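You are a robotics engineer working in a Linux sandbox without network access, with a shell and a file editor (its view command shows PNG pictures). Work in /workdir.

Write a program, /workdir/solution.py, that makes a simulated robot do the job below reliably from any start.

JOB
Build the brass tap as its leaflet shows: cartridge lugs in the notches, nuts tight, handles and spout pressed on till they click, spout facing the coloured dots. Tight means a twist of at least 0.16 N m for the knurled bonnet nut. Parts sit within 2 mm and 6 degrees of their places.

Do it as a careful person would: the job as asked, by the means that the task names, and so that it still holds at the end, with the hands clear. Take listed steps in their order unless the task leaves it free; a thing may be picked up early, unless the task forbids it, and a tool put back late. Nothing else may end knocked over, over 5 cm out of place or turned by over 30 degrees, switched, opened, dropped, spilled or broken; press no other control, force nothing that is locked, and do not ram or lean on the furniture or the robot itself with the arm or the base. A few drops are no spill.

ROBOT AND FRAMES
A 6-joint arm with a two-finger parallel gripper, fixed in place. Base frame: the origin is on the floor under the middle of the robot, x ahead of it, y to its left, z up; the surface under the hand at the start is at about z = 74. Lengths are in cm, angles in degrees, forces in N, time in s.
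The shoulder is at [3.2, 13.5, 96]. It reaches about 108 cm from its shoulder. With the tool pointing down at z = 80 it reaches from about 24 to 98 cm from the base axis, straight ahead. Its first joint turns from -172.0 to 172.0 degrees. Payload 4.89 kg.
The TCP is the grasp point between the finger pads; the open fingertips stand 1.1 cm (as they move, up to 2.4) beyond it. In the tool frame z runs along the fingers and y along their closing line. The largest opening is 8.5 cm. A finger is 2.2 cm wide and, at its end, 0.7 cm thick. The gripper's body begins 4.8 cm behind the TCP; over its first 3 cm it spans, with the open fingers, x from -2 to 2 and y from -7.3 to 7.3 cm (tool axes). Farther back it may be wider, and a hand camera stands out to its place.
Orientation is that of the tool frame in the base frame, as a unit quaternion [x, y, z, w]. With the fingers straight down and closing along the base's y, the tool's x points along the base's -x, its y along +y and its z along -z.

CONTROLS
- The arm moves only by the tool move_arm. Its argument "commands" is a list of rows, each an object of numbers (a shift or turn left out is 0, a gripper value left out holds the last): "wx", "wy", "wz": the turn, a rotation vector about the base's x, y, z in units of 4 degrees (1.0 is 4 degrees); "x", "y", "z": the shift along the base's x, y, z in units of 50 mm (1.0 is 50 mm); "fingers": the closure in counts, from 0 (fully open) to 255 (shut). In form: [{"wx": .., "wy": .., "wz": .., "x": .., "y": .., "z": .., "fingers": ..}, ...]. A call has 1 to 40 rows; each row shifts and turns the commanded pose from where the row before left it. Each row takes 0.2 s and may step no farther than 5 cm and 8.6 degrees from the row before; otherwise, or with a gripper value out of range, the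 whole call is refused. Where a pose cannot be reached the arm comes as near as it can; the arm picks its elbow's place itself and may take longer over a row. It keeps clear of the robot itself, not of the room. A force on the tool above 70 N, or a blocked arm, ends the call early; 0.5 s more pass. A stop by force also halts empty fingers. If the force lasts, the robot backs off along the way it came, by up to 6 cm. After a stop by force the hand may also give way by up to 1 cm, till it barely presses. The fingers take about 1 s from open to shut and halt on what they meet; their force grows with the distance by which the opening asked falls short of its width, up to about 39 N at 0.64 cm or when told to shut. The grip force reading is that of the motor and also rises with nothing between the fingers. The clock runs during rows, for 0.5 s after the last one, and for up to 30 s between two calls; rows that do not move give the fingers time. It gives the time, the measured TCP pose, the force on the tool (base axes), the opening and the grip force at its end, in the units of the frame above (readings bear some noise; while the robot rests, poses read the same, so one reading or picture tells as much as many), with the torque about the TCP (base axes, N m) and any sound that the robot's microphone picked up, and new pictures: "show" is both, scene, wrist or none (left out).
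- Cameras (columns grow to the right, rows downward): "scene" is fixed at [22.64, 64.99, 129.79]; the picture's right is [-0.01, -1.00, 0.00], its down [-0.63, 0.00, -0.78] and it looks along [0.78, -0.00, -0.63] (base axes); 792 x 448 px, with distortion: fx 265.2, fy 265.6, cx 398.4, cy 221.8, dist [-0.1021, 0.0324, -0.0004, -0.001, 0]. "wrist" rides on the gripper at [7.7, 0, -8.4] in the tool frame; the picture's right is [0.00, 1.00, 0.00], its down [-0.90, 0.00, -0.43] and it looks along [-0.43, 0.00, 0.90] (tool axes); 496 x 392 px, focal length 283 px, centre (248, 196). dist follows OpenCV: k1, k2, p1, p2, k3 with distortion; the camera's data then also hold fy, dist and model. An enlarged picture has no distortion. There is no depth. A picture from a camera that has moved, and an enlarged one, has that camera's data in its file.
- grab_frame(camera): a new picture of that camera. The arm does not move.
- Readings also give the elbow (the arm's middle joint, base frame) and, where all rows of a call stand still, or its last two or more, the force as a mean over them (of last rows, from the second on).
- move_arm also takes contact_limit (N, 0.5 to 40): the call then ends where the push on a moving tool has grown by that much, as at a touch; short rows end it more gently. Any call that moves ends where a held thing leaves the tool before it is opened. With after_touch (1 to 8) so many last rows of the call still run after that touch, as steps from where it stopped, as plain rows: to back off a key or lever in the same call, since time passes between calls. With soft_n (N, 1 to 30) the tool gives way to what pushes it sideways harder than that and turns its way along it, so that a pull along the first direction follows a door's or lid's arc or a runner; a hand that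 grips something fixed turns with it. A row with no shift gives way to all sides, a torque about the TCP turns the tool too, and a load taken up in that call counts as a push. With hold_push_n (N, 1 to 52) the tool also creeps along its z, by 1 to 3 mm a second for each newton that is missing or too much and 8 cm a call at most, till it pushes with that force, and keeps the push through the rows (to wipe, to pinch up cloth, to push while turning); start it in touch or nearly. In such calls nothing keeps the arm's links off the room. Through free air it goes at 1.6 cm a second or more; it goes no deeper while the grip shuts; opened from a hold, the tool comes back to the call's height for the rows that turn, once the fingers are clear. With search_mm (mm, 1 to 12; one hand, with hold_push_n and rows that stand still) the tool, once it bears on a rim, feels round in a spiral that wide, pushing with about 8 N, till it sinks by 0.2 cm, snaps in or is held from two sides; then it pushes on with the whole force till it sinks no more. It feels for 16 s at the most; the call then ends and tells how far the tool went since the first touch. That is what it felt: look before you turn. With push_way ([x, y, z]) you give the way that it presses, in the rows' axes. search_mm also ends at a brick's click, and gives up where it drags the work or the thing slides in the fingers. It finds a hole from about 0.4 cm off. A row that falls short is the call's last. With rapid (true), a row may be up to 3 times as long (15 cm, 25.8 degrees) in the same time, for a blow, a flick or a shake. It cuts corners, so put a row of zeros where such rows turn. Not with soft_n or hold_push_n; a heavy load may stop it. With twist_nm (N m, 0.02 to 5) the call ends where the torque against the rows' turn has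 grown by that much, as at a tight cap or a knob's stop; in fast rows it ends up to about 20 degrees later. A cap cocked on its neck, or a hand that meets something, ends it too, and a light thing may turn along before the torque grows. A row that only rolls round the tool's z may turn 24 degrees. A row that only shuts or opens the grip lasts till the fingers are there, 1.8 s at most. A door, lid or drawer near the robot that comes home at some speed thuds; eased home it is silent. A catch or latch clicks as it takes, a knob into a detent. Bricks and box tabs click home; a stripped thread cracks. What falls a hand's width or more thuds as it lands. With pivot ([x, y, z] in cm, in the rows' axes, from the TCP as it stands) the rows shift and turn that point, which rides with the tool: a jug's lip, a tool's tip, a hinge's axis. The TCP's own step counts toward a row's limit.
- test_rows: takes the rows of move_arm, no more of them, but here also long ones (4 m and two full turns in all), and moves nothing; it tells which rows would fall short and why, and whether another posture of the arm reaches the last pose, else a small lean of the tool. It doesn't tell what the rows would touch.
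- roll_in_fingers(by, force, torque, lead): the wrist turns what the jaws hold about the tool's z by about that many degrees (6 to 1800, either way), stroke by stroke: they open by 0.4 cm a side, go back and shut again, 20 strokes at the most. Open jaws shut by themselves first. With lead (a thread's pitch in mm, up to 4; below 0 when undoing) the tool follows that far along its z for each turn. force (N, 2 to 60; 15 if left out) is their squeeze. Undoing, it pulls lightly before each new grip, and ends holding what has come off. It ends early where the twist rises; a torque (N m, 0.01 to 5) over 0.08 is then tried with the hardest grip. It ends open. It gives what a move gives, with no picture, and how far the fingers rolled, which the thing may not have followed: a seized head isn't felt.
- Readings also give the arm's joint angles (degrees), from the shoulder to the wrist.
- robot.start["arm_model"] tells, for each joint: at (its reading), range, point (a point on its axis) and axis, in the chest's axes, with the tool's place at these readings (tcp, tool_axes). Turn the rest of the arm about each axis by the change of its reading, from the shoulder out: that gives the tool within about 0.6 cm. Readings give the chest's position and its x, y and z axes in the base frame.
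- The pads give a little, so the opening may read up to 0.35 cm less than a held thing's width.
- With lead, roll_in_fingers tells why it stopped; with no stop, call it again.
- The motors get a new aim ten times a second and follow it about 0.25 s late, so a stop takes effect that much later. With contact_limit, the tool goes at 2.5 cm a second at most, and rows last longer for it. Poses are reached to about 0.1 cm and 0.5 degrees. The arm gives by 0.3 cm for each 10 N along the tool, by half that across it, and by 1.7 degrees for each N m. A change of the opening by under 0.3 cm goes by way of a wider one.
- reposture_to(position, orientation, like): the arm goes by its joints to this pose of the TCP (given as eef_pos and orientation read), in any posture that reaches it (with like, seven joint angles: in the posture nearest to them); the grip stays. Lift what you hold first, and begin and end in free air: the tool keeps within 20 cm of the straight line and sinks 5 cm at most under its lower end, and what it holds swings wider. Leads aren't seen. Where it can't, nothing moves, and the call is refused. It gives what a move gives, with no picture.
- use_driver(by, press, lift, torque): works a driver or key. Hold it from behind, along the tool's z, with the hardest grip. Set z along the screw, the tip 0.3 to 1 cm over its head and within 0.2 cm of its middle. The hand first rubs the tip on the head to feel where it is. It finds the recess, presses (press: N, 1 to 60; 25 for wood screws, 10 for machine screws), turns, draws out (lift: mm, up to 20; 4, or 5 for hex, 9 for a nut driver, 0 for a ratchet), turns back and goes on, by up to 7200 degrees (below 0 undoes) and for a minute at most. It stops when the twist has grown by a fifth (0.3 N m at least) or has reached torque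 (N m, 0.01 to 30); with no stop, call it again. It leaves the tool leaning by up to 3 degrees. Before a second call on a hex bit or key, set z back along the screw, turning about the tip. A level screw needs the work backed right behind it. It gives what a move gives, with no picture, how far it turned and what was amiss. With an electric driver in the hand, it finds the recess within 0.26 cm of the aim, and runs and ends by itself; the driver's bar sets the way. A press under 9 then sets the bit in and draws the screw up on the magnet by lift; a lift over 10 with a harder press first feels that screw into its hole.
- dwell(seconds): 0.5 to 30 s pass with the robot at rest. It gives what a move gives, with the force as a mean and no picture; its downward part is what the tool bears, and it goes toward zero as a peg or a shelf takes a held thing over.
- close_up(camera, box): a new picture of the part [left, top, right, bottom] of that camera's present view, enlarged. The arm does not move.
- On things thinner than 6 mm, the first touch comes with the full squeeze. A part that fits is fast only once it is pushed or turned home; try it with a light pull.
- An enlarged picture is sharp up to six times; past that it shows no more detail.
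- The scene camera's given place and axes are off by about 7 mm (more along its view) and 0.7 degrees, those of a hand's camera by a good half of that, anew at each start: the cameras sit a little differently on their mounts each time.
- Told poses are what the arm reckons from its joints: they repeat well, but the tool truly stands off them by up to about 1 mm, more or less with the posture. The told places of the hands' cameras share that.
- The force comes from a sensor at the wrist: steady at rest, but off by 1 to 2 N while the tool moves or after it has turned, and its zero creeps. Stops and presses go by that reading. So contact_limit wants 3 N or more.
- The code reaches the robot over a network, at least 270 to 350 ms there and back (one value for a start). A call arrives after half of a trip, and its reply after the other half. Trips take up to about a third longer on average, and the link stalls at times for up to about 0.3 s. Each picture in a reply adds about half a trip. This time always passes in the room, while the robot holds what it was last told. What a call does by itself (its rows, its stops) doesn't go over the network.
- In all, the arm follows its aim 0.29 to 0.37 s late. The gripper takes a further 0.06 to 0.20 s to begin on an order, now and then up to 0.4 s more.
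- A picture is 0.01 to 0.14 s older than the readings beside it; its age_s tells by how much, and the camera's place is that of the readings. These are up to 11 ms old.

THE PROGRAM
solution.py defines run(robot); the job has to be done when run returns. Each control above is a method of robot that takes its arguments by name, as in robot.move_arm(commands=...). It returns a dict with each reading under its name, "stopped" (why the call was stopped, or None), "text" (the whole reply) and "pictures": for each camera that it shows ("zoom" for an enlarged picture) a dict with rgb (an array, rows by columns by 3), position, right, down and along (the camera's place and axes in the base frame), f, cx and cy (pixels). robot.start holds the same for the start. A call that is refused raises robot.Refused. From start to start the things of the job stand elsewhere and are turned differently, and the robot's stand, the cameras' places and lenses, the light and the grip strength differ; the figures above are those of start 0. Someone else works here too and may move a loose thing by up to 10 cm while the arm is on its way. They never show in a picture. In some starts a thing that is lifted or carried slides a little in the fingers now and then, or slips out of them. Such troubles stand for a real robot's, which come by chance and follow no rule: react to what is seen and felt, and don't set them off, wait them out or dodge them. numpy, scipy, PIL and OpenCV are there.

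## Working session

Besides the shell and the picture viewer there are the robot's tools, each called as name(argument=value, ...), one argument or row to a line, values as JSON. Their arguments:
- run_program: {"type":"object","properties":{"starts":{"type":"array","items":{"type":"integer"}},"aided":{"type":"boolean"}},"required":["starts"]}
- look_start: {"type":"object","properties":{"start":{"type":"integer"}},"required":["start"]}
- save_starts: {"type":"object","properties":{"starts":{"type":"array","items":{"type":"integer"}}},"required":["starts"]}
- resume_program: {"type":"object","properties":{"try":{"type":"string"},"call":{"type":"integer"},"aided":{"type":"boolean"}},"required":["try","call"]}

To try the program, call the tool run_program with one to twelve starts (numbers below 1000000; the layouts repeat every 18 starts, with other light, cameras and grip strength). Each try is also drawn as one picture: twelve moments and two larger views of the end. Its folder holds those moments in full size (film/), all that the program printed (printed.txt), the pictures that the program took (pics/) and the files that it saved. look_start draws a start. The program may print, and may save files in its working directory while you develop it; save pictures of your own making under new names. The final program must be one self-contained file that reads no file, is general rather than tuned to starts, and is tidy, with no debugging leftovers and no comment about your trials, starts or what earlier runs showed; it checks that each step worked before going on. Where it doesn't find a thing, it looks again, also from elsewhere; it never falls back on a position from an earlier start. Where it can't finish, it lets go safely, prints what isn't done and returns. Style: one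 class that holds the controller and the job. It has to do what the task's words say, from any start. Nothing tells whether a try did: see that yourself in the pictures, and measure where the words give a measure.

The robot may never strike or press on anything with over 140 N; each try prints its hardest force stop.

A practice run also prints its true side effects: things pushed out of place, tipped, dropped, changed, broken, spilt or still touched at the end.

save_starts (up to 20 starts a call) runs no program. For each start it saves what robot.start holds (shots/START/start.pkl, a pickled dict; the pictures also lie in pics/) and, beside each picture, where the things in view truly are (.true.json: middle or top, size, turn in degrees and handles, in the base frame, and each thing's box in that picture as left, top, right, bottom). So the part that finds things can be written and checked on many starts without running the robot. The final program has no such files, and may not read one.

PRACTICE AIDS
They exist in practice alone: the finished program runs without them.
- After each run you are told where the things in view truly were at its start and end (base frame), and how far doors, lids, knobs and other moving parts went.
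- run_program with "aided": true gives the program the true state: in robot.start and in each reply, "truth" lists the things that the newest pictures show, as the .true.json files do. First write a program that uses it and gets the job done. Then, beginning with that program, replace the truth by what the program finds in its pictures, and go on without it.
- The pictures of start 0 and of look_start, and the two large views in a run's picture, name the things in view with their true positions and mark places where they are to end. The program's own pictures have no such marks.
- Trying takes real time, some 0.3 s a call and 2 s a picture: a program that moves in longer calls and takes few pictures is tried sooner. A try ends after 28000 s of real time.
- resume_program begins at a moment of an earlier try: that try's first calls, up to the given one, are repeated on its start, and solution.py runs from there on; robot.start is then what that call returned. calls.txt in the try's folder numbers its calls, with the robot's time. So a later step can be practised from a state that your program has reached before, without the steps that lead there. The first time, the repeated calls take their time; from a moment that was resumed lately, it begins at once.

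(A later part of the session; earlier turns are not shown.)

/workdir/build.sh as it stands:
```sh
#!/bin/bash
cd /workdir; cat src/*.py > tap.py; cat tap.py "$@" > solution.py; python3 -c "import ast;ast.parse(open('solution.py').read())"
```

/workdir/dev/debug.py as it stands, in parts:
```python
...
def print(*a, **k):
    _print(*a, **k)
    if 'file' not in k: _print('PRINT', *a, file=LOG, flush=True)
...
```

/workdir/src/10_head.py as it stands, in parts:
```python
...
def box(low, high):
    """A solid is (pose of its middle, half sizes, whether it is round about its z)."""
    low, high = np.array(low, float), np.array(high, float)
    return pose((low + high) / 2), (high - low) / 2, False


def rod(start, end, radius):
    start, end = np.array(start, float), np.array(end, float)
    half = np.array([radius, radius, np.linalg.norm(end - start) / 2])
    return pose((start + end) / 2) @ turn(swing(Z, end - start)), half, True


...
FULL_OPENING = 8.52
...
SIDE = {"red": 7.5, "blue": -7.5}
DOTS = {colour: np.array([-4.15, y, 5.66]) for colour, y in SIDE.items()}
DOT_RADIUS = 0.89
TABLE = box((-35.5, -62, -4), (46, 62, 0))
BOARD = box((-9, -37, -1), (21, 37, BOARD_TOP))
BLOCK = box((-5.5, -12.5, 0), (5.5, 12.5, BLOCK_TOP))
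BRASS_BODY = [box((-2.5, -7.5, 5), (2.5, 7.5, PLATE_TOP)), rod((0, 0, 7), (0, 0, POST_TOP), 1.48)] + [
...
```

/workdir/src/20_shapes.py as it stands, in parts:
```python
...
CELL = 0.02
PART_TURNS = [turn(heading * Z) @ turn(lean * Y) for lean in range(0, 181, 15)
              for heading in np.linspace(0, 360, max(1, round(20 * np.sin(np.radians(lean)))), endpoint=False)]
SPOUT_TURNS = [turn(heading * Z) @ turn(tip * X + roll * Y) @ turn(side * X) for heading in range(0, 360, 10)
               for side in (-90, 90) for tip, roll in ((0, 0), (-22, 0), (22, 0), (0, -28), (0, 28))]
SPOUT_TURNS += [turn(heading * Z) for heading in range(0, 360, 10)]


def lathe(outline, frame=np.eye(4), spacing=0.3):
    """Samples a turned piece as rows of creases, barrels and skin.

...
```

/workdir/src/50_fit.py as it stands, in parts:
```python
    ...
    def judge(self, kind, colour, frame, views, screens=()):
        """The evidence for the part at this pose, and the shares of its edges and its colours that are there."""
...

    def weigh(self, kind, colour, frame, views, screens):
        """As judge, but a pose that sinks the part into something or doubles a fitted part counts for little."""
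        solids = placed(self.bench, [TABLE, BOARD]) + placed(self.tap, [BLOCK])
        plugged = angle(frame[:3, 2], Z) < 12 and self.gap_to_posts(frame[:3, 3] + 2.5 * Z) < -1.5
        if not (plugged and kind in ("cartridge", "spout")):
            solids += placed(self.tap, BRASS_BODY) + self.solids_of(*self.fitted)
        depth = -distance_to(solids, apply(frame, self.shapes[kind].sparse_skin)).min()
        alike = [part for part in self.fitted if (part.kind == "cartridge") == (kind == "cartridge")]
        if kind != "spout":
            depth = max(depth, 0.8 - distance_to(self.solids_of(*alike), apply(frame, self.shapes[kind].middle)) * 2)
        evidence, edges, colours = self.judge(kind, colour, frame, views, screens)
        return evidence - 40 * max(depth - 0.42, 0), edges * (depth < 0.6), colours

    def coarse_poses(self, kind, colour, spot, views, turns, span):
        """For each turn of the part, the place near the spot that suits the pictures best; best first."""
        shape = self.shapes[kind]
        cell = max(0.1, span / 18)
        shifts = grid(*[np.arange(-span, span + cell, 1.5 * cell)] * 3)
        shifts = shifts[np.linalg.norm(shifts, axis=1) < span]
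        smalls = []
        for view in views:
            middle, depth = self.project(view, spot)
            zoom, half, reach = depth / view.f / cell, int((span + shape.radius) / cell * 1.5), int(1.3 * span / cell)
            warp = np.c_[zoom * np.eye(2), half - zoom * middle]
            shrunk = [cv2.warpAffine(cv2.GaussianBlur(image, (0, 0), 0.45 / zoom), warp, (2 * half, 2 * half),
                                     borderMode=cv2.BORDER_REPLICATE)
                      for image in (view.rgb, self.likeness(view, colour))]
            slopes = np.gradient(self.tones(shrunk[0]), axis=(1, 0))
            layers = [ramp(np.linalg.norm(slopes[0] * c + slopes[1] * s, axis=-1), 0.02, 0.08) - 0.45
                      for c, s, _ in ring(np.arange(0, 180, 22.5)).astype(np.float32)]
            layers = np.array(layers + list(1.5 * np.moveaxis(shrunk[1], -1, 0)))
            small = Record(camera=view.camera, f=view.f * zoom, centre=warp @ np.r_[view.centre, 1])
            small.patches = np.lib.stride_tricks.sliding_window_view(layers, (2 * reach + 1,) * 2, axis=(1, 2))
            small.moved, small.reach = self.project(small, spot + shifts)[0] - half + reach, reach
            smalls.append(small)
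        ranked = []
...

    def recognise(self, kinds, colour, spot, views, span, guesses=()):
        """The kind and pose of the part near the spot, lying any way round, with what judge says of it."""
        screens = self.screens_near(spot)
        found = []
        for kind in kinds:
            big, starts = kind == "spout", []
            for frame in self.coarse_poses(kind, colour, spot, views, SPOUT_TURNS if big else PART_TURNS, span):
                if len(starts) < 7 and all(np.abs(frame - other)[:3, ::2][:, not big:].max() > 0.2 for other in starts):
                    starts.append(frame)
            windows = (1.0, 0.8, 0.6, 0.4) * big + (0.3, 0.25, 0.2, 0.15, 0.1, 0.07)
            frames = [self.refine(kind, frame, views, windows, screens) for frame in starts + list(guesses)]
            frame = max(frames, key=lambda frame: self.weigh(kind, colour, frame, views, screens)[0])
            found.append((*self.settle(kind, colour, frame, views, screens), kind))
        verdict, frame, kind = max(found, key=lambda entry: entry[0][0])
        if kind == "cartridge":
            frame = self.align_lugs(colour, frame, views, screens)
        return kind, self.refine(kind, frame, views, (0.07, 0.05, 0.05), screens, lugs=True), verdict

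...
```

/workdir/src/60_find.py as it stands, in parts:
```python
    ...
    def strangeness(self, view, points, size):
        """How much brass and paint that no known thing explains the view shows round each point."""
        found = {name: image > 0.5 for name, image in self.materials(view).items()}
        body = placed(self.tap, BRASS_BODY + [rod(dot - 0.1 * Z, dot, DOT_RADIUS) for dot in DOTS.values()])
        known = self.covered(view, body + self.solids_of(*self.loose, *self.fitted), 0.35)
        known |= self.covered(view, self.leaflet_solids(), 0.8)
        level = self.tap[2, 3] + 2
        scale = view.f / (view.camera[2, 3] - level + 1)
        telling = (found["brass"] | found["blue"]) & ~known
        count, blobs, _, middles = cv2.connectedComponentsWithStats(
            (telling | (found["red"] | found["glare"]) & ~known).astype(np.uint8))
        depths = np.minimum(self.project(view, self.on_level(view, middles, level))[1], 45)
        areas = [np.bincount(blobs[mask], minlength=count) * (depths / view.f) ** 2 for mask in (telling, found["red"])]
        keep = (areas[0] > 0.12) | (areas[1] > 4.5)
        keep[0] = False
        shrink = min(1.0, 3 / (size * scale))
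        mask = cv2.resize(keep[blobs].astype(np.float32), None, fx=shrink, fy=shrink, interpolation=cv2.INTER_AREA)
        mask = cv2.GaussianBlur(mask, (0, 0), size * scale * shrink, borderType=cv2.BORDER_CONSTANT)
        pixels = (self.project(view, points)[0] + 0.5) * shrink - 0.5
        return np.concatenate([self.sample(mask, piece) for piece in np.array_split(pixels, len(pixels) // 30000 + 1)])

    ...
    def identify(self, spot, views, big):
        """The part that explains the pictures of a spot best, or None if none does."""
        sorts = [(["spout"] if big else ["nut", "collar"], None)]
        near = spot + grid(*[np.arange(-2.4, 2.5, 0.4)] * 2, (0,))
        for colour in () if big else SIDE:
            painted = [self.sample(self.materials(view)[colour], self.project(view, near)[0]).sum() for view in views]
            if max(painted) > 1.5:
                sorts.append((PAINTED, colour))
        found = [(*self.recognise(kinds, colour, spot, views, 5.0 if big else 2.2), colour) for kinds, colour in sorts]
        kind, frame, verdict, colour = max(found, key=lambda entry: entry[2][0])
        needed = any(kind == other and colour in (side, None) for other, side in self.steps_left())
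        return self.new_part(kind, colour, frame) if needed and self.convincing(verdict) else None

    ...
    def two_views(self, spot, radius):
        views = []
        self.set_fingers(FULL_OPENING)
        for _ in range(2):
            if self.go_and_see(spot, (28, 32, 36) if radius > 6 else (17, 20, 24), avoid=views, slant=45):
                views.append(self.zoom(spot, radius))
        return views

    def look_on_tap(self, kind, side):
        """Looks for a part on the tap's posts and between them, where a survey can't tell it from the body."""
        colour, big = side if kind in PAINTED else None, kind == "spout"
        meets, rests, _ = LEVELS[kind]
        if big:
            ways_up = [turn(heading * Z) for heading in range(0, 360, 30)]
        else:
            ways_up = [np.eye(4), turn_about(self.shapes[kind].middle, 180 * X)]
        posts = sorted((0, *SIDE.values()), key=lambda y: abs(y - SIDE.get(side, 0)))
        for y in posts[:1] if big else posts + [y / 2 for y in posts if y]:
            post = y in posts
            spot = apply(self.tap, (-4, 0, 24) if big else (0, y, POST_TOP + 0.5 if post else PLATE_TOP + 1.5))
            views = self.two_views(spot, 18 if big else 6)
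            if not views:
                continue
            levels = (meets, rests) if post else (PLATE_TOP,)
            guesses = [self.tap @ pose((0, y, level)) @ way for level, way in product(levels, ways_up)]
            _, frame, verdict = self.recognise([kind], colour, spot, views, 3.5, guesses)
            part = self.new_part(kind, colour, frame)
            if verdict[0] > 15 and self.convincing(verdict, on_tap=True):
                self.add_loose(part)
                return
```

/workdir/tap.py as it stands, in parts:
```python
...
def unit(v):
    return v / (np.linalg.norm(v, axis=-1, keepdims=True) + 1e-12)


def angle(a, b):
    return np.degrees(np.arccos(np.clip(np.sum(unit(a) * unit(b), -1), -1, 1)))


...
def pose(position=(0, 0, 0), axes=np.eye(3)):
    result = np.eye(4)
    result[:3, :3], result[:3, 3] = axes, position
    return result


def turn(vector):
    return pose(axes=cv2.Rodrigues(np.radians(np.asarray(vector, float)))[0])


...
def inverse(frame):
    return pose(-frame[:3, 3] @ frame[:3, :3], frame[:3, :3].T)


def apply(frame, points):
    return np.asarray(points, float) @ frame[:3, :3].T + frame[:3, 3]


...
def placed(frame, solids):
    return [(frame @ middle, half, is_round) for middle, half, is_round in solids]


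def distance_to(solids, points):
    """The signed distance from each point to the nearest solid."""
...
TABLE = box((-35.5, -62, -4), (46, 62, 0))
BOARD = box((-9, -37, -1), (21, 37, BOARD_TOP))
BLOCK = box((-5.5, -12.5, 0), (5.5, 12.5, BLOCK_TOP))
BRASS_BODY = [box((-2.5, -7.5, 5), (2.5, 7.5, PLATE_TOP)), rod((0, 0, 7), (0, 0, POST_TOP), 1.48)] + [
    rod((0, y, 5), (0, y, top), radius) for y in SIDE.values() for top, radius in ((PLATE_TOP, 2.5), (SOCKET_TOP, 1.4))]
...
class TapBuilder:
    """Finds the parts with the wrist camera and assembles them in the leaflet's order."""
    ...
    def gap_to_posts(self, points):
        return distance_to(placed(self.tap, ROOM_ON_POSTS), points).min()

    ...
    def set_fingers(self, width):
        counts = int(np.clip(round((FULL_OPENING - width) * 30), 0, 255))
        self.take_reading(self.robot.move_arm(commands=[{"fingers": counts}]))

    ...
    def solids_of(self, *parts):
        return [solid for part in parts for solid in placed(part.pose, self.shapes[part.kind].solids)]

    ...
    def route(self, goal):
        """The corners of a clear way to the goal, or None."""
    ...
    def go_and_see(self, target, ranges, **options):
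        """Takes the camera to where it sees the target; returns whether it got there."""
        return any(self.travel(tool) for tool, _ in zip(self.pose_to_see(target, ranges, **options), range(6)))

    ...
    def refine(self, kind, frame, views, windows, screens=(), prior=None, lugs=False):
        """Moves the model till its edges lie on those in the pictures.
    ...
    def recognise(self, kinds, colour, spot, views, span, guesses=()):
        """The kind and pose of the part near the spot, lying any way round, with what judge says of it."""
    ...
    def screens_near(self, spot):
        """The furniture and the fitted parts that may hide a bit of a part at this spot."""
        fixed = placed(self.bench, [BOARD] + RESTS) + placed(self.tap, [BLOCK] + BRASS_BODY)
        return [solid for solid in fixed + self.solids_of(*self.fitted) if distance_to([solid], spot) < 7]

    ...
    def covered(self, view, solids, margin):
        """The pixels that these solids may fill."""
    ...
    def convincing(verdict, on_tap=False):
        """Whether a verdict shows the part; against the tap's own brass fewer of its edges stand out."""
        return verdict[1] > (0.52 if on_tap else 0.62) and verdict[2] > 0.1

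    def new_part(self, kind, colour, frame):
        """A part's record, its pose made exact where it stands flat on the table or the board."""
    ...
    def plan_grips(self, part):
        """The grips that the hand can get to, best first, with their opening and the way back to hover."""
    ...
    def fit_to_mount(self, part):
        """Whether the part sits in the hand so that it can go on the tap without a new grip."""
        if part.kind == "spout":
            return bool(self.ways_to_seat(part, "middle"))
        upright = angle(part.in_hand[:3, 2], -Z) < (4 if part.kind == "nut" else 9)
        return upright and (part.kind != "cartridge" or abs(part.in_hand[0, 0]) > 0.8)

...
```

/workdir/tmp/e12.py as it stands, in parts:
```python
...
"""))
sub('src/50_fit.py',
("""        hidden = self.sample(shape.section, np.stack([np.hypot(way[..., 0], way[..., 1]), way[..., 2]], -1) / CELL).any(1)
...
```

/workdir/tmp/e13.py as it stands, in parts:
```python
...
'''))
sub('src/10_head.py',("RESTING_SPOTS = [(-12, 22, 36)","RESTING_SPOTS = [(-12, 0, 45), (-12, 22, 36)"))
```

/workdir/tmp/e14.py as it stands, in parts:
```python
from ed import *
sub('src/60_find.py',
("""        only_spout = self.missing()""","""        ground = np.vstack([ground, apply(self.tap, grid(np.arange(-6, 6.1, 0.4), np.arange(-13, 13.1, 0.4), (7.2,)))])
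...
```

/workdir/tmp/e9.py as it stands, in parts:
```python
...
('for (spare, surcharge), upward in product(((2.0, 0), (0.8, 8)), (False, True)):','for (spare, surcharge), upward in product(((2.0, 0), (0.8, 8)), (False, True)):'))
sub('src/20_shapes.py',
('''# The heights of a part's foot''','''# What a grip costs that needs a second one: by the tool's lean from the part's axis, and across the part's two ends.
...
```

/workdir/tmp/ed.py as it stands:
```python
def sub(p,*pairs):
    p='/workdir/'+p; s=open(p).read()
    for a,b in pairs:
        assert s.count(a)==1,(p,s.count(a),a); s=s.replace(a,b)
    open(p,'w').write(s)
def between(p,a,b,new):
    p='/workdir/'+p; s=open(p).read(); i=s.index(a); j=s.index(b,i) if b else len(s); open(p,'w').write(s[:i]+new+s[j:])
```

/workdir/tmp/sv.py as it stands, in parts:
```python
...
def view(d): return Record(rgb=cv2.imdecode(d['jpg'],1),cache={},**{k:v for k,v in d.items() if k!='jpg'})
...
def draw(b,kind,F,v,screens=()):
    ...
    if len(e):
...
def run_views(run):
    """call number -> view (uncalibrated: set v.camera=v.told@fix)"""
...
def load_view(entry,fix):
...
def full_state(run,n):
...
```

```bash
cd /workdir && export OMP_NUM_THREADS=1 OPENBLAS_NUM_THREADS=1 && sed -n 745,800p runs/032_start4/log.txt | cut -c1-170; cat > tmp/c17.py <<'E'
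import sys,time; sys.path.insert(0,'/workdir/tmp')
from sv import *
import tap
run='032_start4'; V=run_views(run); b=full_state(run,540)
b.loose=[]
print([(p.kind,p.side) for p in b.fitted])
ANY=[f@turn(s*Z) for f in [turn(h*Z)@turn(l*Y) for l in range(0,141,20) for h in np.linspace(0,360,max(1,round(18*np.sin(np.radians(l)))),endpoint=False)] for s in range(0,360,30)]
print(len(ANY))
tap.SPOUT_TURNS=ANY
ims=[]
for calls,spot,span in (((604,607,609),(0,-4,14),8),((553,555),(0,0,14),9),((648,650),(0,0,14),9),((634,638,641),(-4.8,-2.2,12),9)):
    vs=[load_view(V[n],b.camera_fix) for n in calls]; t=time.time()
    k,F,verdict=b.recognise(['spout'],None,apply(b.tap,spot),vs,span)
    G=inverse(b.tap)@F
    print(calls,round(time.time()-t),np.round(verdict,2),'mid',apply(G,b.shapes['spout'].middle).round(1),'foot',G[:3,3].round(1),'z',G[:3,2].round(2),'x',G[:3,0].round(2))
    ims+=[draw(b,'spout',F,v) for v in vs]
ims=[cv2.resize(np.ascontiguousarray(i),None,fx=.6,fy=.6,interpolation=cv2.INTER_AREA) for i in ims]
while len(ims)%5: ims.append(ims[0]*0)
cv2.imwrite('/workdir/tmp/m.jpg',np.vstack([np.hstack(ims[i:i+5]) for i in range(0,len(ims),5)]))
E
python3 tmp/c17.py
```

```text
  534 move_arm t1226 {} 2 [68.36, -11.22, 85.25] F [0.9, -0.4, -2.7] T [0.13, 0.0, 0.06] w 1.89 
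  535 close_up [128, 10, 366, 198]
  536 grab_frame 
HAND spout True [34.46, 0.93, 0.83] shift [0.01, -0.08, 0.02] turn [-0.3, -0.2, -0.8] vs truth ([-0.36, -5.5, -0.06], 90, -121.0, -0.3)
  537 move_arm t1233 {} 22 [62.05, 17.5, 98.59] F [3.9, 2.7, 1.0] T [0.02, 0.36, -0.55] w 1.89 
PRINT drop 1.0 [0.0, 0.0, 13.0]
  538 move_arm t1235 {} 1 [62.04, 17.49, 98.58] F [3.7, 3.2, 3.0] T [-0.08, 0.43, -0.51] w 2.92 ['heard: thud']
PRINT Setback: the spout left the fingers.
RECOVER
  539 move_arm t1237 {} 3 [62.03, 17.51, 101.02] F [3.4, 2.9, 2.9] T [-0.05, 0.4, -0.47] w 2.92 
  540 move_arm t1238 {} 1 [62.03, 17.49, 101.65] F [3.1, 2.1, 2.2] T [-0.04, 0.37, -0.43] w 2.92 
  541 move_arm t1240 {} 1 [62.01, 17.44, 101.66] F [3.6, 2.5, 2.1] T [-0.08, 0.44, -0.48] w 8.53 
  542 move_arm t1242 {} 1 [61.98, 17.43, 104.66] F [3.8, 2.7, 3.1] T [-0.01, 0.46, -0.54] w 8.53 
  543 move_arm t1250 {} 33 [48.59, 23.71, 104.65] F [3.2, 1.0, 6.5] T [-0.33, 0.39, -0.02] w 8.53 
  544 move_arm t1251 {} 2 [48.26, 23.71, 98.34] F [3.2, 0.6, 7.3] T [-0.28, 0.4, 0.02] w 8.53 
  545 close_up [205, 56, 289, 122]
  546 move_arm t1254 {} 4 [48.2, 23.68, 108.93] F [3.5, 0.9, 6.4] T [-0.31, 0.44, 0.0] w 8.53 
  547 move_arm t1258 {} 15 [54.2, 3.7, 108.91] F [2.5, 0.9, 4.9] T [-0.18, 0.17, -0.05] w 8.53 
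  548 move_arm t1259 {} 2 [54.16, 3.81, 103.09] F [2.4, 1.3, 4.5] T [-0.27, 0.14, -0.01] w 8.53 
  549 close_up [205, 157, 289, 223]
FIT_PART spout middle
STATE 549
LOOK_ON_TAP spout middle
  550 move_arm t1261 {} 1 [54.16, 3.82, 103.08] F [2.6, 1.4, 4.2] T [-0.28, 0.18, -0.01] w 8.53 
  551 move_arm t1262 {} 4 [54.15, 3.8, 114.27] F [2.0, 0.2, 4.4] T [-0.11, 0.11, -0.02] w 8.53 
  552 move_arm t1264 {} 4 [50.43, 13.16, 114.36] F [2.5, 0.8, 4.1] T [-0.2, 0.32, -0.06] w 8.53 
  553 close_up [16, 7, 477, 371]
  554 move_arm t1268 {} 9 [58.24, 12.6, 115.92] F [2.4, 0.8, 6.1] T [-0.22, 0.11, -0.02] w 8.53 
  555 close_up [17, 9, 477, 372]
SURVEY [array([-4.90195878e+00,  4.49578885e-05])]
  556 move_arm t1275 {} 10 [43.98, 12.12, 115.82] F [3.2, 0.8, 5.5] T [-0.24, 0.65, -0.06] w 8.53 
  557 move_arm t1277 {} 5 [43.8, 12.27, 99.03] F [4.3, 0.9, 4.9] T [-0.27, 0.71, -0.02] w 8.53 
  558 grab_frame 
SURVEY [(2, -26), (2, 0), (2, 28), (15, 30), (15, 3), (15, -24)]
  559 move_arm t1279 {} 4 [43.83, 12.15, 109.81] F [3.2, 0.6, 4.5] T [-0.21, 0.55, -0.06] w 8.53 
  560 move_arm t1282 {} 9 [64.39, -9.44, 109.78] F [1.9, 0.7, 3.7] T [-0.16, 0.18, -0.06] w 8.53 
  561 move_arm t1284 {} 3 [64.46, -9.45, 99.78] F [2.6, 1.2, 4.9] T [-0.23, 0.24, -0.05] w 8.53 
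  562 grab_frame 
  563 move_arm t1286 {} 3 [64.44, -9.44, 109.81] F [2.4, 1.0, 3.7] T [-0.19, 0.23, -0.06] w 8.53 
  564 move_arm t1290 {} 16 [64.52, 44.69, 109.78] F [2.6, 0.7, 4.3] T [-0.14, 0.2, -0.04] w 8.53 
  565 move_arm t1292 {} 3 [64.62, 44.66, 99.8] F [2.6, 0.4, 4.8] T [-0.11, 0.24, -0.03] w 8.53 
  566 grab_frame 
  567 move_arm t1294 {} 4 [77.54, 46.61, 99.8] F [2.0, 0.1, 4.0] T [-0.08, 0.15, -0.03] w 8.53 
  568 grab_frame 
  569 move_arm t1297 {} 8 [77.51, 19.45, 99.81] F [1.9, 0.5, 3.4] T [-0.15, 0.18, -0.03] w 8.53 
  570 grab_frame 
  571 move_arm t1299 {} 1 [77.49, 19.47, 102.83] F [1.9, 0.0, 3.6] T [-0.04, 0.16, -0.04] w 8.53 
  572 move_arm t1302 {} 8 [77.39, -7.45, 102.79] F [2.4, 1.0, 3.7] T [-0.21, 0.22, -0.03] w 8.53 
  573 move_arm t1303 {} 1 [77.37, -7.46, 99.86] F [2.2, 1.1, 3.6] T [-0.21, 0.2, -0.05] w 8.53 
  574 grab_frame 
INSPECT [68.3, 15.7, 76.4] 4.0
INSPECT [72.7, 22.5, 76.4] 4.0
  575 move_arm t1306 {} 3 [77.38, -7.44, 108.6] F [2.6, 1.0, 3.9] T [-0.18, 0.26, -0.04] w 8.53 
  576 move_arm t1309 {} 10 [76.52, 25.3, 108.64] F [2.5, 1.2, 4.6] T [-0.22, 0.18, -0.03] w 8.53 
  577 move_arm t1311 {} 2 [76.45, 25.19, 102.78] F [2.7, 0.5, 5.0] T [-0.15, 0.22, -0.05] w 8.53 
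  578 close_up [32, 0, 463, 341]
[('cartridge', 'red'), ('cartridge', 'blue'), ('nut', 'red'), ('nut', 'blue'), ('handle', 'red'), ('handle', 'blue'), ('collar', 'middle')]
1188
(604, 607, 609) 13 [14.25  0.    0.45] mid [ 1.5  3.1 12.7] foot [  1.  -12.7   5.8] z [-0.1   0.98  0.15] x [-0.44  0.09 -0.89]
(553, 555) 5 [53.23  0.    0.47] mid [-3.1 -5.7 12.2] foot [-0.7 10.9  8.3] z [-0.1  -0.99 -0.06] x [ 0.16  0.04 -0.99]
(648, 650) 6 [46.85  0.    0.57] mid [-3.8 -3.5 13.2] foot [ 2.7 10.6  5.6] z [-0.22 -0.95  0.23] x [ 0.6  -0.32 -0.74]
(634, 638, 641) 13 [35.55  0.    0.39] mid [-1.5 -5.7  9.9] foot [-0.8 11.5  8.6] z [ 0.16 -0.98 -0.14] x [ 0.67  0.21 -0.71]
```

```bash
cd /workdir && export OMP_NUM_THREADS=1 OPENBLAS_NUM_THREADS=1 && cat > tmp/c18.py <<'E'
import sys,time; sys.path.insert(0,'/workdir/tmp')
from sv import *
import tap
run='032_start4'; V=run_views(run); b=full_state(run,550)
b.loose=[]
ANY=[f@turn(s*Z) for f in [turn(h*Z)@turn(l*Y) for l in range(0,141,20) for h in np.linspace(0,360,max(1,round(18*np.sin(np.radians(l)))),endpoint=False)] for s in range(0,360,30)]
tap.SPOUT_TURNS=ANY
old=TapBuilder.likeness
def likeness(self,view,colour):
    if 'lk' not in view.cache:
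        l=old(self,view,colour)
        known=self.covered(view,placed(self.tap,BRASS_BODY)+self.solids_of(*self.fitted),0.2)
        view.cache['lk']=np.where(known[...,None],np.minimum(l,0),l)
    return view.cache['lk']
TapBuilder.likeness=likeness
ims=[]
for calls,spot,span in (((604,607,609),(0,-4,14),8),((553,555),(0,0,14),9),((648,650),(0,0,14),9),((634,638,641),(-4.8,-2.2,12),9)):
    vs=[load_view(V[n],b.camera_fix) for n in calls]; t=time.time()
    k,F,verdict=b.recognise(['spout'],None,apply(b.tap,spot),vs,span)
    G=inverse(b.tap)@F
    print(calls,round(time.time()-t),np.round(verdict,2),'mid',apply(G,b.shapes['spout'].middle).round(1),'foot',G[:3,3].round(1),'z',G[:3,2].round(2),'x',G[:3,0].round(2))
    ims+=[draw(b,'spout',F,v) for v in vs]
ims=[cv2.resize(np.ascontiguousarray(i),None,fx=.6,fy=.6,interpolation=cv2.INTER_AREA) for i in ims]
while len(ims)%5: ims.append(ims[0]*0)
cv2.imwrite('/workdir/tmp/m.jpg',np.vstack([np.hstack(ims[i:i+5]) for i in range(0,len(ims),5)]))
E
python3 tmp/c18.py
```

```text
(604, 607, 609) 10 [225.23   0.81   0.55] mid [-1.8 -3.7 11.9] foot [10.   3.5  1.4] z [-0.44 -0.52  0.73] x [ 0.9  -0.29  0.34]
(553, 555) 6 [-20.8    0.    -0.04] mid [-3.3 -3.2 12.9] foot [ 1.8 12.1  6.6] z [-0.44 -0.89  0.11] x [-0.43  0.1  -0.9 ]
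(648, 650) 6 [136.66   0.89   0.38] mid [-1.6 -3.7 11.8] foot [10.2  3.6  1.5] z [-0.44 -0.53  0.73] x [ 0.9  -0.28  0.34]
(634, 638, 641) 10 [160.22   0.78   0.44] mid [-1.8 -3.7 11.9] foot [10.   3.4  1.5] z [-0.45 -0.52  0.73] x [ 0.89 -0.31  0.32]
```

```bash
cd /workdir && cp -r src src_before_e15 && cat > tmp/e15.py <<'E'
from ed import *
sub('src/10_head.py',
 ('''DOT_RADIUS = 0.89
''','''DOT_RADIUS = 0.89
MARKS = [rod(dot - 0.1 * Z, dot, DOT_RADIUS) for dot in DOTS.values()] + [
    box((-5.6, y - 2.5, 2.2), (-5.5, y + 2.5, 4.2)) for y in SIDE.values()]
'''))
sub('src/20_shapes.py' if 'PART_TURNS =' in open('/workdir/src/20_shapes.py').read() else 'src/10_head.py',
 ('''SPOUT_TURNS += [turn(heading * Z) for heading in range(0, 360, 10)]
''','''SPOUT_TURNS += [turn(heading * Z) for heading in range(0, 360, 10)]
PROPPED_SPOUT_TURNS = [turn(heading * Z) @ turn(lean * Y) @ turn(spin * Z) for lean in range(0, 141, 20)
                       for heading in np.linspace(0, 360, max(1, round(18 * np.sin(np.radians(lean)))), endpoint=False)
                       for spin in range(0, 360, 30)]
'''))
sub('src/50_fit.py',
 ('''            shrunk = [cv2.warpAffine(cv2.GaussianBlur(image, (0, 0), 0.45 / zoom), warp, (2 * half, 2 * half),
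                                     borderMode=cv2.BORDER_REPLICATE)
                      for image in (view.rgb, self.likeness(view, colour))]
''','''            votes = self.likeness(view, colour)
            if kind == "spout":
                on_tap = self.covered(view, placed(self.tap, BRASS_BODY) + self.solids_of(*self.fitted), 0.2)
                votes[on_tap] = np.minimum(votes[on_tap], 0)
            shrunk = [cv2.warpAffine(cv2.GaussianBlur(image, (0, 0), 0.45 / zoom), warp, (2 * half, 2 * half),
                                     borderMode=cv2.BORDER_REPLICATE) for image in (view.rgb, votes)]
'''),
 ('''            for frame in self.coarse_poses(kind, colour, spot, views, SPOUT_TURNS if big else PART_TURNS, span):
''','''            turns = SPOUT_TURNS + PROPPED_SPOUT_TURNS * (self.doubt > 0) if big else PART_TURNS
            for frame in self.coarse_poses(kind, colour, spot, views, turns, span):
'''))
sub('src/60_find.py',
 ('''        body = placed(self.tap, BRASS_BODY + [rod(dot - 0.1 * Z, dot, DOT_RADIUS) for dot in DOTS.values()])
        known = self.covered(view, body + self.solids_of(*self.loose, *self.fitted), 0.35)
''','''        known = self.covered(view, placed(self.tap, BRASS_BODY + MARKS) + self.solids_of(*self.loose, *self.fitted), 0.35)
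'''.replace('''        known = self.covered(view, placed(self.tap, BRASS_BODY + MARKS) + self.solids_of(*self.loose, *self.fitted), 0.35)
''','''        body = placed(self.tap, BRASS_BODY + MARKS)
        known = self.covered(view, body + self.solids_of(*self.loose, *self.fitted), 0.35)
''')),
 ('''        found = [(*self.recognise(kinds, colour, spot, views, 5.0 if big else 2.2), colour) for kinds, colour in sorts]
''','''        span = (8.0 if self.doubt else 5.0) if big else 2.2
        found = [(*self.recognise(kinds, colour, spot, views, span), colour) for kinds, colour in sorts]
'''),
 ('''        views = []
        self.set_fingers(FULL_OPENING)
        for _ in range(2):
            if self.go_and_see(spot, (28, 32, 36) if radius > 6 else (17, 20, 24), avoid=views, slant=45):
''','''        views, rows = [], (170, 190) if radius > 15 else (90, 140, 190)
        self.set_fingers(FULL_OPENING)
        for _ in range(2):
            if self.go_and_see(spot, (28, 32, 36) if radius > 6 else (17, 20, 24), avoid=views, slant=45, rows=rows):
'''),
 ('''(-4, 0, 24) if big else''','''(0, 0, 16) if big else'''),
 ('''self.recognise([kind], colour, spot, views, 3.5, guesses)''','''self.recognise([kind], colour, spot, views, 10.0 if big else 3.5, guesses)'''))
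E
cd tmp && python3 e15.py && cd .. && ./build.sh && awk 'length>120' src/*.py; cat tmp/c10.py; cat tmp/ds.py
```

```text
from ds import *
old={}; [old.update(pickle.load(open(f,'rb'))) for f in ('old_18.pkl','old_27.pkl')]
for s in sorted(RUNS):
    b,D=load(s); b.find_leaflet(D['survey'])
    for i,p in enumerate(D['parts']):
        if p['kind']!='spout': continue
        size=4.0
        ground = apply(b.bench, grid(np.arange(-30, 44, 0.4), np.arange(-58, 58, 0.4), (2.4,)))
        spot=ground[np.max([b.strangeness(v,ground,size) for v in D['survey']],0).argmax()]
        views=[]
        for v in p['views'][:2]:
            views.append(v)
            around = spot * (1, 1, 0) + grid(*[np.arange(-3, 3.1, 0.25) * size] * 2, b.tap[2, 3] + np.arange(1, 12, 0.5))
            strange = np.min([b.strangeness(view, around, size) for view in views], 0)
            spot = around[np.argmax(strange / (1 + (np.linalg.norm(around - spot, axis=1) / (5 * size)) ** 2))]
        k,F,v=b.recognise(['spout'],None,spot,views,5.0)
        mid=apply(old[s,i][1],b.shapes['spout'].middle)
        print(s,'guess-mid',(p['guess']-mid).round(1),'spot-mid',(spot-mid).round(1),np.round(v,2),'old',np.round(old[s,i][2],2),np.abs(F-old[s,i][1]).max().round(2))
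import pickle,glob,sys,cv2,numpy as np,os
sys.path.insert(0,'/workdir')
from tap import *
import tap as T
RUNS={int(p.split('start')[1].split('/')[0]):p for p in glob.glob('/workdir/runs/01[789]_*/data.pkl')}
class Fake:
    def __init__(s,st): s.start=st
ST=pickle.load(open('/workdir/shots/0/start.pkl','rb'))
def view(v):
    d=dict(v); d['rgb']=cv2.imdecode(d.pop('jpg'),1); d['cache']={}; return Record(**d)
_b=None
def load(s):
    global _b
    D=pickle.load(open(RUNS[s],'rb'))
    b=TapBuilder(Fake(ST)); b.tap=b.bench=D['tap']; b.camera_fix=D['fix']
    D['survey']=[view(v) for v in D['survey']]; b.first_view=D['survey'][0]
    for p in D['parts']:
        p['views']=[view(v) for v in p['views']]
        n=p['truth']['name']; p['kind']=[k for k in ('cartridge','nut','handle','collar','spout') if k in n][0]
        p['colour']='red' if n.startswith('red') else 'blue' if n.startswith('blue') else None
    pts=apply(b.tap,grid(range(-8,21,2),range(-36,37,2),(1.2,)))
    S=np.vstack([b.sample(v.rgb,b.project(v,pts)[0]) for v in D['survey']]).astype(np.float32); S=S[S.min(1)>15]
    L=np.log(S+3); b.white=np.median(L-L.mean(1,keepdims=True),0); D['grey']=np.median(S,0)
    return b,D
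def mont(ims,cols,name='/workdir/tmp/a.png',scale=1):
    ims=[cv2.resize(np.ascontiguousarray(i),None,fx=scale,fy=scale,interpolation=cv2.INTER_AREA) for i in ims]
    while len(ims)%cols: ims.append(ims[0]*0)
    cv2.imwrite(name,np.vstack([np.hstack(ims[i:i+cols]) for i in range(0,len(ims),cols)])[...,::-1])
```

```bash
cd /workdir && export OMP_NUM_THREADS=1 OPENBLAS_NUM_THREADS=1 && cd tmp && sed -e "s/k,F,v=b.recognise(\['spout'\],None,spot,views,5.0)/import sys; b.doubt=int(sys.argv[1]); k,F,v=b.recognise(['spout'],None,spot,views,8.0 if b.doubt else 5.0)/" c10.py > c10b.py && (python3 c10b.py 0 > o0.txt 2>&1 & python3 c10b.py 1 > o1.txt 2>&1; wait); cut -d']' -f3- o0.txt | paste - <(cut -d']' -f3- o1.txt)
```

```text
 [224.82   0.89   0.72] old [199.93   0.89   0.59] 0.01	 [225.06   0.89   0.72] old [199.93   0.89   0.59] 0.02
 [239.07   0.9    0.74] old [198.92   0.9    0.54] 0.01	 [238.93   0.9    0.74] old [198.92   0.9    0.54] 0.01
 [221.39   0.84   0.77] old [211.44   0.84   0.72] 0.0	 [221.26   0.84   0.77] old [211.44   0.84   0.72] 0.0
 [252.13   0.91   0.8 ] old [233.44   0.91   0.7 ] 0.0	 [252.06   0.91   0.8 ] old [233.44   0.91   0.7 ] 0.0
 [251.92   0.91   0.8 ] old [218.89   0.9    0.64] 0.01	 [251.67   0.9    0.8 ] old [218.89   0.9    0.64] 0.01
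 [245.1    0.9    0.77] old [207.91   0.9    0.59] 0.01	 [245.13   0.9    0.77] old [207.91   0.9    0.59] 0.01
 [231.15   0.86   0.74] old [207.23   0.86   0.62] 0.01	 [231.29   0.87   0.74] old [207.23   0.86   0.62] 0.01
 [228.91   0.87   0.72] old [199.54   0.87   0.58] 0.0	 [228.84   0.87   0.72] old [199.54   0.87   0.58] 0.0
 [243.45   0.91   0.75] old [219.45   0.91   0.63] 0.01	 [243.02   0.91   0.75] old [219.45   0.91   0.63] 0.04
 [242.47   0.87   0.8 ] old [221.37   0.85   0.71] 0.1	 [242.5    0.87   0.8 ] old [221.37   0.85   0.71] 0.1
 [212.38   0.87   0.64] old [189.34   0.87   0.53] 0.01	 [212.72   0.87   0.65] old [189.34   0.87   0.53] 0.01
 [252.64   0.92   0.79] old [225.41   0.92   0.66] 0.0	 [252.49   0.92   0.79] old [225.41   0.92   0.66] 0.0
 [210.66   0.89   0.6 ] old [178.25   0.89   0.44] 0.0	 [210.57   0.89   0.6 ] old [178.25   0.89   0.44] 0.0
 [235.06   0.91   0.71] old [205.16   0.91   0.56] 0.0	 [235.05   0.91   0.71] old [205.16   0.91   0.56] 0.0
 [244.58   0.91   0.76] old [214.19   0.9    0.62] 0.01	 [243.21   0.9    0.76] old [214.19   0.9    0.62] 0.01
 [226.24   0.88   0.69] old [197.66   0.88   0.55] 0.0	 [226.94   0.89   0.69] old [197.66   0.88   0.55] 0.0
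 [225.37   0.9    0.67] old [203.62   0.9    0.56] 0.0	 [225.55   0.9    0.67] old [203.62   0.9    0.56] 0.0
 [243.95   0.91   0.75] old [214.79   0.91   0.61] 0.01	 [244.09   0.91   0.75] old [214.79   0.91   0.61] 0.01
```

```bash
cd /workdir && export OMP_NUM_THREADS=1 OPENBLAS_NUM_THREADS=1 && cat > tmp/c19.py <<'E'
import sys,time; sys.path.insert(0,'/workdir/tmp')
from sv import *
run='032_start4'; V=run_views(run); b=full_state(run,550)
b.loose=[]; b.doubt=1
for calls,spot,span in (((604,607,609),(6.6,.6,5.5),8),((604,607),(0,0,16),10),((553,555),(0,0,16),10),((648,650),(0,0,16),10),((634,638,641),(-4.8,-2.2,8),8)):
    vs=[load_view(V[n],b.camera_fix) for n in calls]; t=time.time()
    k,F,verdict=b.recognise(['spout'],None,apply(b.tap,spot),vs,span)
    G=inverse(b.tap)@F
    print(calls,round(time.time()-t),np.round(verdict,2),'mid',apply(G,b.shapes['spout'].middle).round(1),'foot',G[:3,3].round(1),'z',G[:3,2].round(2),'x',G[:3,0].round(2))
    if b.convincing(verdict):
        p=b.new_part(k,None,F); b.loose=[p]; t=time.time()
        for (g,o,back),_ in zip(b.plan_grips(p),range(4)):
            T=p.pose@inverse(g.in_hand); p.in_hand=g.in_hand
            print('   grip cost',round(g.cost),'tilt',angle(T[:3,2],-Z).round(),'axis',angle(g.in_hand[:3,2],-Z).round(),'mount',b.fit_to_mount(g),'route',b.route(pose(back)@T) is not None,round(time.time()-t))
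        b.loose=[]
E
python3 tmp/c19.py; python3 tmp/c15.py 2>&1 | head -40
```

```text
(604, 607, 609) 9 [30.08  0.    0.44] mid [ 1.6 -0.1 11.2] foot [-10.2  -5.9  -0. ] z [0.58 0.6  0.56] x [-0.44  0.8  -0.41]
(604, 607) 7 [83.55  0.    0.65] mid [-1.3 -3.5 11. ] foot [10.2  3.6  0.2] z [-0.42 -0.49  0.76] x [ 0.91 -0.22  0.36]
(553, 555) 6 [43.08  0.    0.39] mid [-3.5 -3.4 12.8] foot [ 2.6 11.2  5.8] z [-0.51 -0.85  0.16] x [-0.45  0.11 -0.89]
(648, 650) 7 [77.41  0.    0.57] mid [-4.4  2.6 13.9] foot [ -1.  -12.1   5.5] z [-0.11  0.97  0.23] x [ 0.31  0.26 -0.91]
(634, 638, 641) 10 [183.29   0.74   0.64] mid [-1.7 -3.9 11.8] foot [10.   3.3  1.4] z [-0.44 -0.51  0.74] x [ 0.9  -0.24  0.37]
   grip cost -46 tilt 23.0 axis 45.0 mount True route True 0
   grip cost -46 tilt 23.0 axis 45.0 mount True route True 0
   grip cost -42 tilt 23.0 axis 45.0 mount True route True 0
   grip cost -42 tilt 23.0 axis 45.0 mount True route True 0
SURVEY [([-4.4, -9.4, 7.2], 0.17), ([1.6, -12.8, 2.4], 0.09), ([-2.0, -9.8, 7.2], 0.09), ([-6.0, -7.4, 7.2], 0.06), ([4.4, -12.8, 2.4], 0.05)]
  nothing
   2 2 [-3.3 -9.4  6. ] ('nut', array([-3.7, -8.1,  7.3]), np.float64(141.0))
   2 3 [-3.3 -9.4  6. ] ('nut', array([-3.7, -8. ,  7.3]), np.float64(144.0))
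     grip 139.99999999986346
  nothing
  nothing
SURVEY [([-5.6, -12.0, 2.4], 0.27), ([-3.6, -9.0, 7.2], 0.26), ([-6.0, -9.6, 2.4], 0.11), ([-6.0, -14.4, 2.4], 0.1), ([-8.0, -12.4, 2.4], 0.1)]
  nothing
  nothing
  nothing
SURVEY [([-4.4, -9.0, 7.2], 0.31), ([-4.8, -6.6, 7.2], 0.07), ([-2.0, -9.4, 7.2], 0.07), ([-2.4, -7.0, 7.2], 0.03), ([-3.2, -4.6, 7.2], 0.02)]
SURVEY [([-3.6, -9.0, 7.2], 0.25), ([-5.6, -12.0, 2.4], 0.25), ([-6.0, -9.6, 2.4], 0.1), ([-6.0, -14.4, 2.4], 0.09), ([-8.0, -12.4, 2.4], 0.08)]
IDENT [6.6, 0.6, 5.5] 3 None [604, 607, 609]
IDENT [-4.8, -2.2, 8.0] 3 None [634, 638, 641]
[553, 555]
[648, 650]
```

```bash
cd /workdir && export OMP_NUM_THREADS=1 OPENBLAS_NUM_THREADS=1 && cat > tmp/c20.py <<'E'
import sys,time; sys.path.insert(0,'/workdir/tmp')
from sv import *
run='032_start4'; V=run_views(run); b=full_state(run,550)
b.loose=[]; b.doubt=1
sh=b.shapes['spout']
zt=unit(np.array([-.44,-.52,.73])); xt=unit(np.array([.9,-.29,.34])); xt=unit(xt-zt*(xt@zt))
TRUE=b.tap@pose((10,3.5,1.4),np.stack([xt,np.cross(zt,xt),zt],1))
def err(F): return np.linalg.norm(apply(F,sh.sparse_skin)-apply(TRUE,sh.sparse_skin),axis=1).max()
solids=placed(b.bench,[TABLE,BOARD])+placed(b.tap,[BLOCK]+BRASS_BODY)+b.solids_of(*b.fitted)
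for calls,spot,span in (((604,607,609),(6.6,.6,5.5),8),((604,607),(0,0,16),10),((553,555),(0,0,16),10),((648,650),(0,0,16),10),((634,638,641),(-4.8,-2.2,8),8),((634,638),(0,0,16),10),((638,641),(0,0,16),10),((607,609),(0,0,16),10)):
    vs=[load_view(V[n],b.camera_fix) for n in calls]; t=time.time(); spot=apply(b.tap,spot)
    R=b.coarse_poses('spout',None,spot,vs,SPOUT_TURNS+PROPPED_SPOUT_TURNS,span)
    E=np.array([err(F) for F in R]); D=np.array([-distance_to(solids,apply(F,sh.sparse_skin)).min() for F in R])
    good=np.flatnonzero(E<4.5)[:4]
    print(calls,'good ranks',good,E[good].round(1),D[good].round(1),'top D',D[:8].round(1),'rank among shallow',[(D[:g]<2).sum() for g in good])
    sc=b.screens_near(spot)
    for g in good[:3]:
        print('    ',[round(err(b.refine('spout',R[g],vs,w+(1.0,.8,.6,.4,.3,.25,.2,.15,.1,.07),sc)),1) for w in ((),(1.5,1.5),(2,1.6,1.3),(1,1,1,1))])
E
python3 tmp/c20.py
```

```text
(604, 607, 609) good ranks [18] [4.3] [1.5] top D [1.1 1.2 1.1 2.7 1.4 0.9 2.7 2.5] rank among shallow [np.int64(8)]
     [np.float64(3.5), np.float64(3.2), np.float64(2.7), np.float64(2.9)]
(604, 607) good ranks [ 1  8 26 29] [2.3 4.2 4.  4.5] [ 0.9  0.5 -0.9  0.2] top D [2.8 0.9 2.8 2.8 2.8 1.  2.8 2. ] rank among shallow [np.int64(0), np.int64(3), np.int64(16), np.int64(18)]
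     [np.float64(2.9), np.float64(0.4), np.float64(0.2), np.float64(1.1)]
     [np.float64(4.0), np.float64(2.7), np.float64(2.3), np.float64(3.2)]
     [np.float64(2.4), np.float64(2.4), np.float64(1.8), np.float64(2.4)]
(553, 555) good ranks [ 17 143] [2.4 4.1] [-0.1 -0.1] top D [1.1 2.8 2.8 1.3 2.8 2.8 2.5 2.8] rank among shallow [np.int64(3), np.int64(37)]
     [np.float64(1.5), np.float64(0.6), np.float64(0.6), np.float64(0.6)]
     [np.float64(4.3), np.float64(4.1), np.float64(4.1), np.float64(4.1)]
(648, 650) good ranks [25 34 55] [3.5 2.8 4.1] [-0.1 -0.1  1.2] top D [2.8 2.8 1.1 2.8 2.8 1.  1.  2.8] rank among shallow [np.int64(8), np.int64(10), np.int64(21)]
     [np.float64(2.5), np.float64(2.2), np.float64(2.2), np.float64(2.3)]
     [np.float64(1.2), np.float64(1.1), np.float64(0.2), np.float64(0.2)]
     [np.float64(4.8), np.float64(4.9), np.float64(5.2), np.float64(5.2)]
(634, 638, 641) good ranks [ 0  3  4 10] [1.9 3.4 3.6 3.8] [0.7 1.7 1.4 1. ] top D [0.7 0.7 1.4 1.7 1.4 2.7 1.1 2.6] rank among shallow [np.int64(0), np.int64(3), np.int64(4), np.int64(7)]
     [np.float64(0.6), np.float64(0.2), np.float64(0.2), np.float64(0.2)]
     [np.float64(2.8), np.float64(2.4), np.float64(2.2), np.float64(2.1)]
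     [np.float64(3.0), np.float64(2.2), np.float64(2.2), np.float64(2.2)]
(634, 638) good ranks [ 12  26 206] [2.6 4.4 4.5] [-0.8  0.3 -0.1] top D [ 0.9  1.8  1.   2.8  2.2  1.  -0.7  1.2] rank among shallow [np.int64(8), np.int64(20), np.int64(145)]
     [np.float64(3.1), np.float64(2.4), np.float64(3.2), np.float64(3.2)]
     [np.float64(3.9), np.float64(3.0), np.float64(2.9), np.float64(3.0)]
     [np.float64(4.3), np.float64(4.1), np.float64(4.1), np.float64(4.1)]
(638, 641) good ranks [ 58 834] [2.6 4.3] [0.1 1.6] top D [-0.5  2.6  2.5  1.4  2.8  2.1  2.7  2.4] rank among shallow [np.int64(22), np.int64(496)]
     [np.float64(2.4), np.float64(1.3), np.float64(0.4), np.float64(2.2)]
     [np.float64(4.2), np.float64(4.1), np.float64(4.0), np.float64(3.9)]
(607, 609) good ranks [ 3 16] [2.3 4.5] [0.9 0.8] top D [1.1 2.8 1.1 0.9 0.7 1.5 1.  2.8] rank among shallow [np.int64(2), np.int64(9)]
     [np.float64(0.2), np.float64(0.2), np.float64(0.2), np.float64(0.2)]
     [np.float64(4.8), np.float64(3.8), np.float64(3.6), np.float64(3.5)]
```

```bash
cd /workdir && export OMP_NUM_THREADS=1 OPENBLAS_NUM_THREADS=1 && cat > tmp/e16.py <<'E'
from ed import *
between('src/50_fit.py','    def weigh(','    def coarse_poses(','''    def sunk(self, kind, frame):
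        """How deep a part at this pose would sink into something, or into the room of a fitted part like it."""
        solids = placed(self.bench, [TABLE, BOARD]) + placed(self.tap, [BLOCK])
        plugged = angle(frame[:3, 2], Z) < 12 and self.gap_to_posts(frame[:3, 3] + 2.5 * Z) < -1.5
        if not (plugged and kind in ("cartridge", "spout")):
            solids += placed(self.tap, BRASS_BODY) + self.solids_of(*self.fitted)
        depth = -distance_to(solids, apply(frame, self.shapes[kind].sparse_skin)).min()
        if kind == "spout":
            return depth
        alike = [part for part in self.fitted if (part.kind == "cartridge") == (kind == "cartridge")]
        return max(depth, 0.8 - distance_to(self.solids_of(*alike), apply(frame, self.shapes[kind].middle)) * 2)

    def weigh(self, kind, colour, frame, views, screens):
        """As judge, but a pose that the part can't have counts for little."""
        depth = self.sunk(kind, frame)
        evidence, edges, colours = self.judge(kind, colour, frame, views, screens)
        return evidence - 40 * max(depth - 0.42, 0), edges * (depth < 0.6), colours

''')
between('src/50_fit.py','    def recognise(','''            frame = max(frames, key=lambda frame: self.weigh''','''    def first_guesses(self, kind, colour, spot, views, span, screens):
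        """A few unlike poses to start a fit from; after a setback the spout may be propped up in any way."""
        big, starts = kind == "spout", []
        if big and self.doubt:
            frames = self.coarse_poses(kind, colour, spot, views, SPOUT_TURNS + PROPPED_SPOUT_TURNS, span)
            frames = [frame for frame in frames[:200] if self.sunk(kind, frame) < 1.6]
            return frames[:5] + [self.refine(kind, frame, views, (2.0, 1.6, 1.3), screens) for frame in frames[:36]]
        for frame in self.coarse_poses(kind, colour, spot, views, SPOUT_TURNS if big else PART_TURNS, span):
            if len(starts) < 7 and all(np.abs(frame - other)[:3, ::2][:, not big:].max() > 0.2 for other in starts):
                starts.append(frame)
        return starts

    def recognise(self, kinds, colour, spot, views, span, guesses=()):
        """The kind and pose of the part near the spot, lying any way round, with what judge says of it."""
        screens = self.screens_near(spot)
        found = []
        for kind in kinds:
            starts = self.first_guesses(kind, colour, spot, views, span, screens) + list(guesses)
            windows = (1.0, 0.8, 0.6, 0.4) * (kind == "spout") + (0.3, 0.25, 0.2, 0.15, 0.1, 0.07)
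            frames = [self.refine(kind, frame, views, windows, screens) for frame in starts]
''')
sub('src/50_fit.py',('''            frames = [frame for frame in frames[:200] if self.sunk(kind, frame) < 1.6]
''','''            frames = sorted(frames[:200], key=lambda frame: self.sunk(kind, frame) > 1.6)
'''))
E
cd tmp && python3 e16.py && cd .. && ./build.sh && awk 'length>120' src/*.py; sed -i 's/((634,638,641),(-4.8,-2.2,8),8)):/((634,638,641),(-4.8,-2.2,8),8),((634,638),(0,0,16),10),((638,641),(0,0,16),10),((607,609),(0,0,16),10)):/; s/range(4))/range(1))/' tmp/c19.py; (python3 tmp/c19.py > tmp/o0.txt 2>&1 & cd tmp; python3 c10b.py 1 > o1.txt 2>&1; wait); cat tmp/o0.txt; cut -d']' -f3- tmp/o1.txt
```

```text
(604, 607, 609) 15 [30.08  0.    0.44] mid [ 1.6 -0.1 11.2] foot [-10.2  -5.9  -0. ] z [0.58 0.6  0.56] x [-0.44  0.8  -0.41]
(604, 607) 9 [163.65   0.81   0.71] mid [-1.9 -3.7 11.7] foot [10.   3.5  1.4] z [-0.45 -0.52  0.73] x [ 0.89 -0.29  0.34]
   grip cost -46 tilt 21.0 axis 45.0 mount True route True 0
(553, 555) 9 [111.19   0.     0.45] mid [-1.7 -3.6 11.3] foot [10.2  3.7  1.1] z [-0.45 -0.53  0.72] x [ 0.89 -0.29  0.34]
(648, 650) 9 [163.13   0.89   0.55] mid [-1.7 -3.7 11.8] foot [10.1  3.6  1.5] z [-0.44 -0.53  0.73] x [ 0.9  -0.28  0.34]
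   grip cost -48 tilt 21.0 axis 45.0 mount True route True 0
(634, 638, 641) 20 [207.22   0.81   0.64] mid [-1.9 -3.7 11.9] foot [10.   3.4  1.5] z [-0.45 -0.52  0.73] x [ 0.89 -0.29  0.34]
   grip cost -48 tilt 21.0 axis 45.0 mount True route True 0
(634, 638) 10 [75.23  0.62  0.57] mid [-1.2 -4.6 12.9] foot [9.3 3.2 1.7] z [-0.35 -0.53  0.77] x [ 0.94 -0.18  0.3 ]
   grip cost -48 tilt 20.0 axis 45.0 mount True route True 0
(638, 641) 10 [140.74   0.81   0.65] mid [-1.8 -3.8 11.6] foot [10.3  3.3  1.5] z [-0.46 -0.52  0.72] x [ 0.88 -0.3   0.35]
   grip cost -48 tilt 21.0 axis 45.0 mount True route True 0
(607, 609) 10 [200.42   0.85   0.75] mid [-1.9 -3.7 11.7] foot [10.   3.4  1.3] z [-0.45 -0.52  0.73] x [ 0.89 -0.3   0.33]
   grip cost -28 tilt 7.0 axis 45.0 mount True route False 1
 [224.95   0.89   0.72] old [199.93   0.89   0.59] 0.0
 [239.08   0.9    0.74] old [198.92   0.9    0.54] 0.01
 [224.3    0.84   0.79] old [211.44   0.84   0.72] 0.12
 [251.9    0.91   0.8 ] old [233.44   0.91   0.7 ] 0.0
 [251.68   0.9    0.8 ] old [218.89   0.9    0.64] 0.01
 [245.09   0.9    0.77] old [207.91   0.9    0.59] 0.01
 [231.29   0.87   0.74] old [207.23   0.86   0.62] 0.01
 [228.86   0.87   0.72] old [199.54   0.87   0.58] 0.0
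 [243.5    0.91   0.75] old [219.45   0.91   0.63] 0.03
 [241.97   0.87   0.8 ] old [221.37   0.85   0.71] 0.07
 [212.72   0.87   0.65] old [189.34   0.87   0.53] 0.01
 [252.55   0.92   0.79] old [225.41   0.92   0.66] 0.0
 [210.67   0.89   0.6 ] old [178.25   0.89   0.44] 0.0
 [235.08   0.91   0.71] old [205.16   0.91   0.56] 0.0
 [244.66   0.91   0.76] old [214.19   0.9    0.62] 0.01
 [226.83   0.89   0.69] old [197.66   0.88   0.55] 0.01
 [225.92   0.91   0.66] old [203.62   0.9    0.56] 0.01
 [245.4    0.91   0.75] old [214.79   0.91   0.61] 0.01
```

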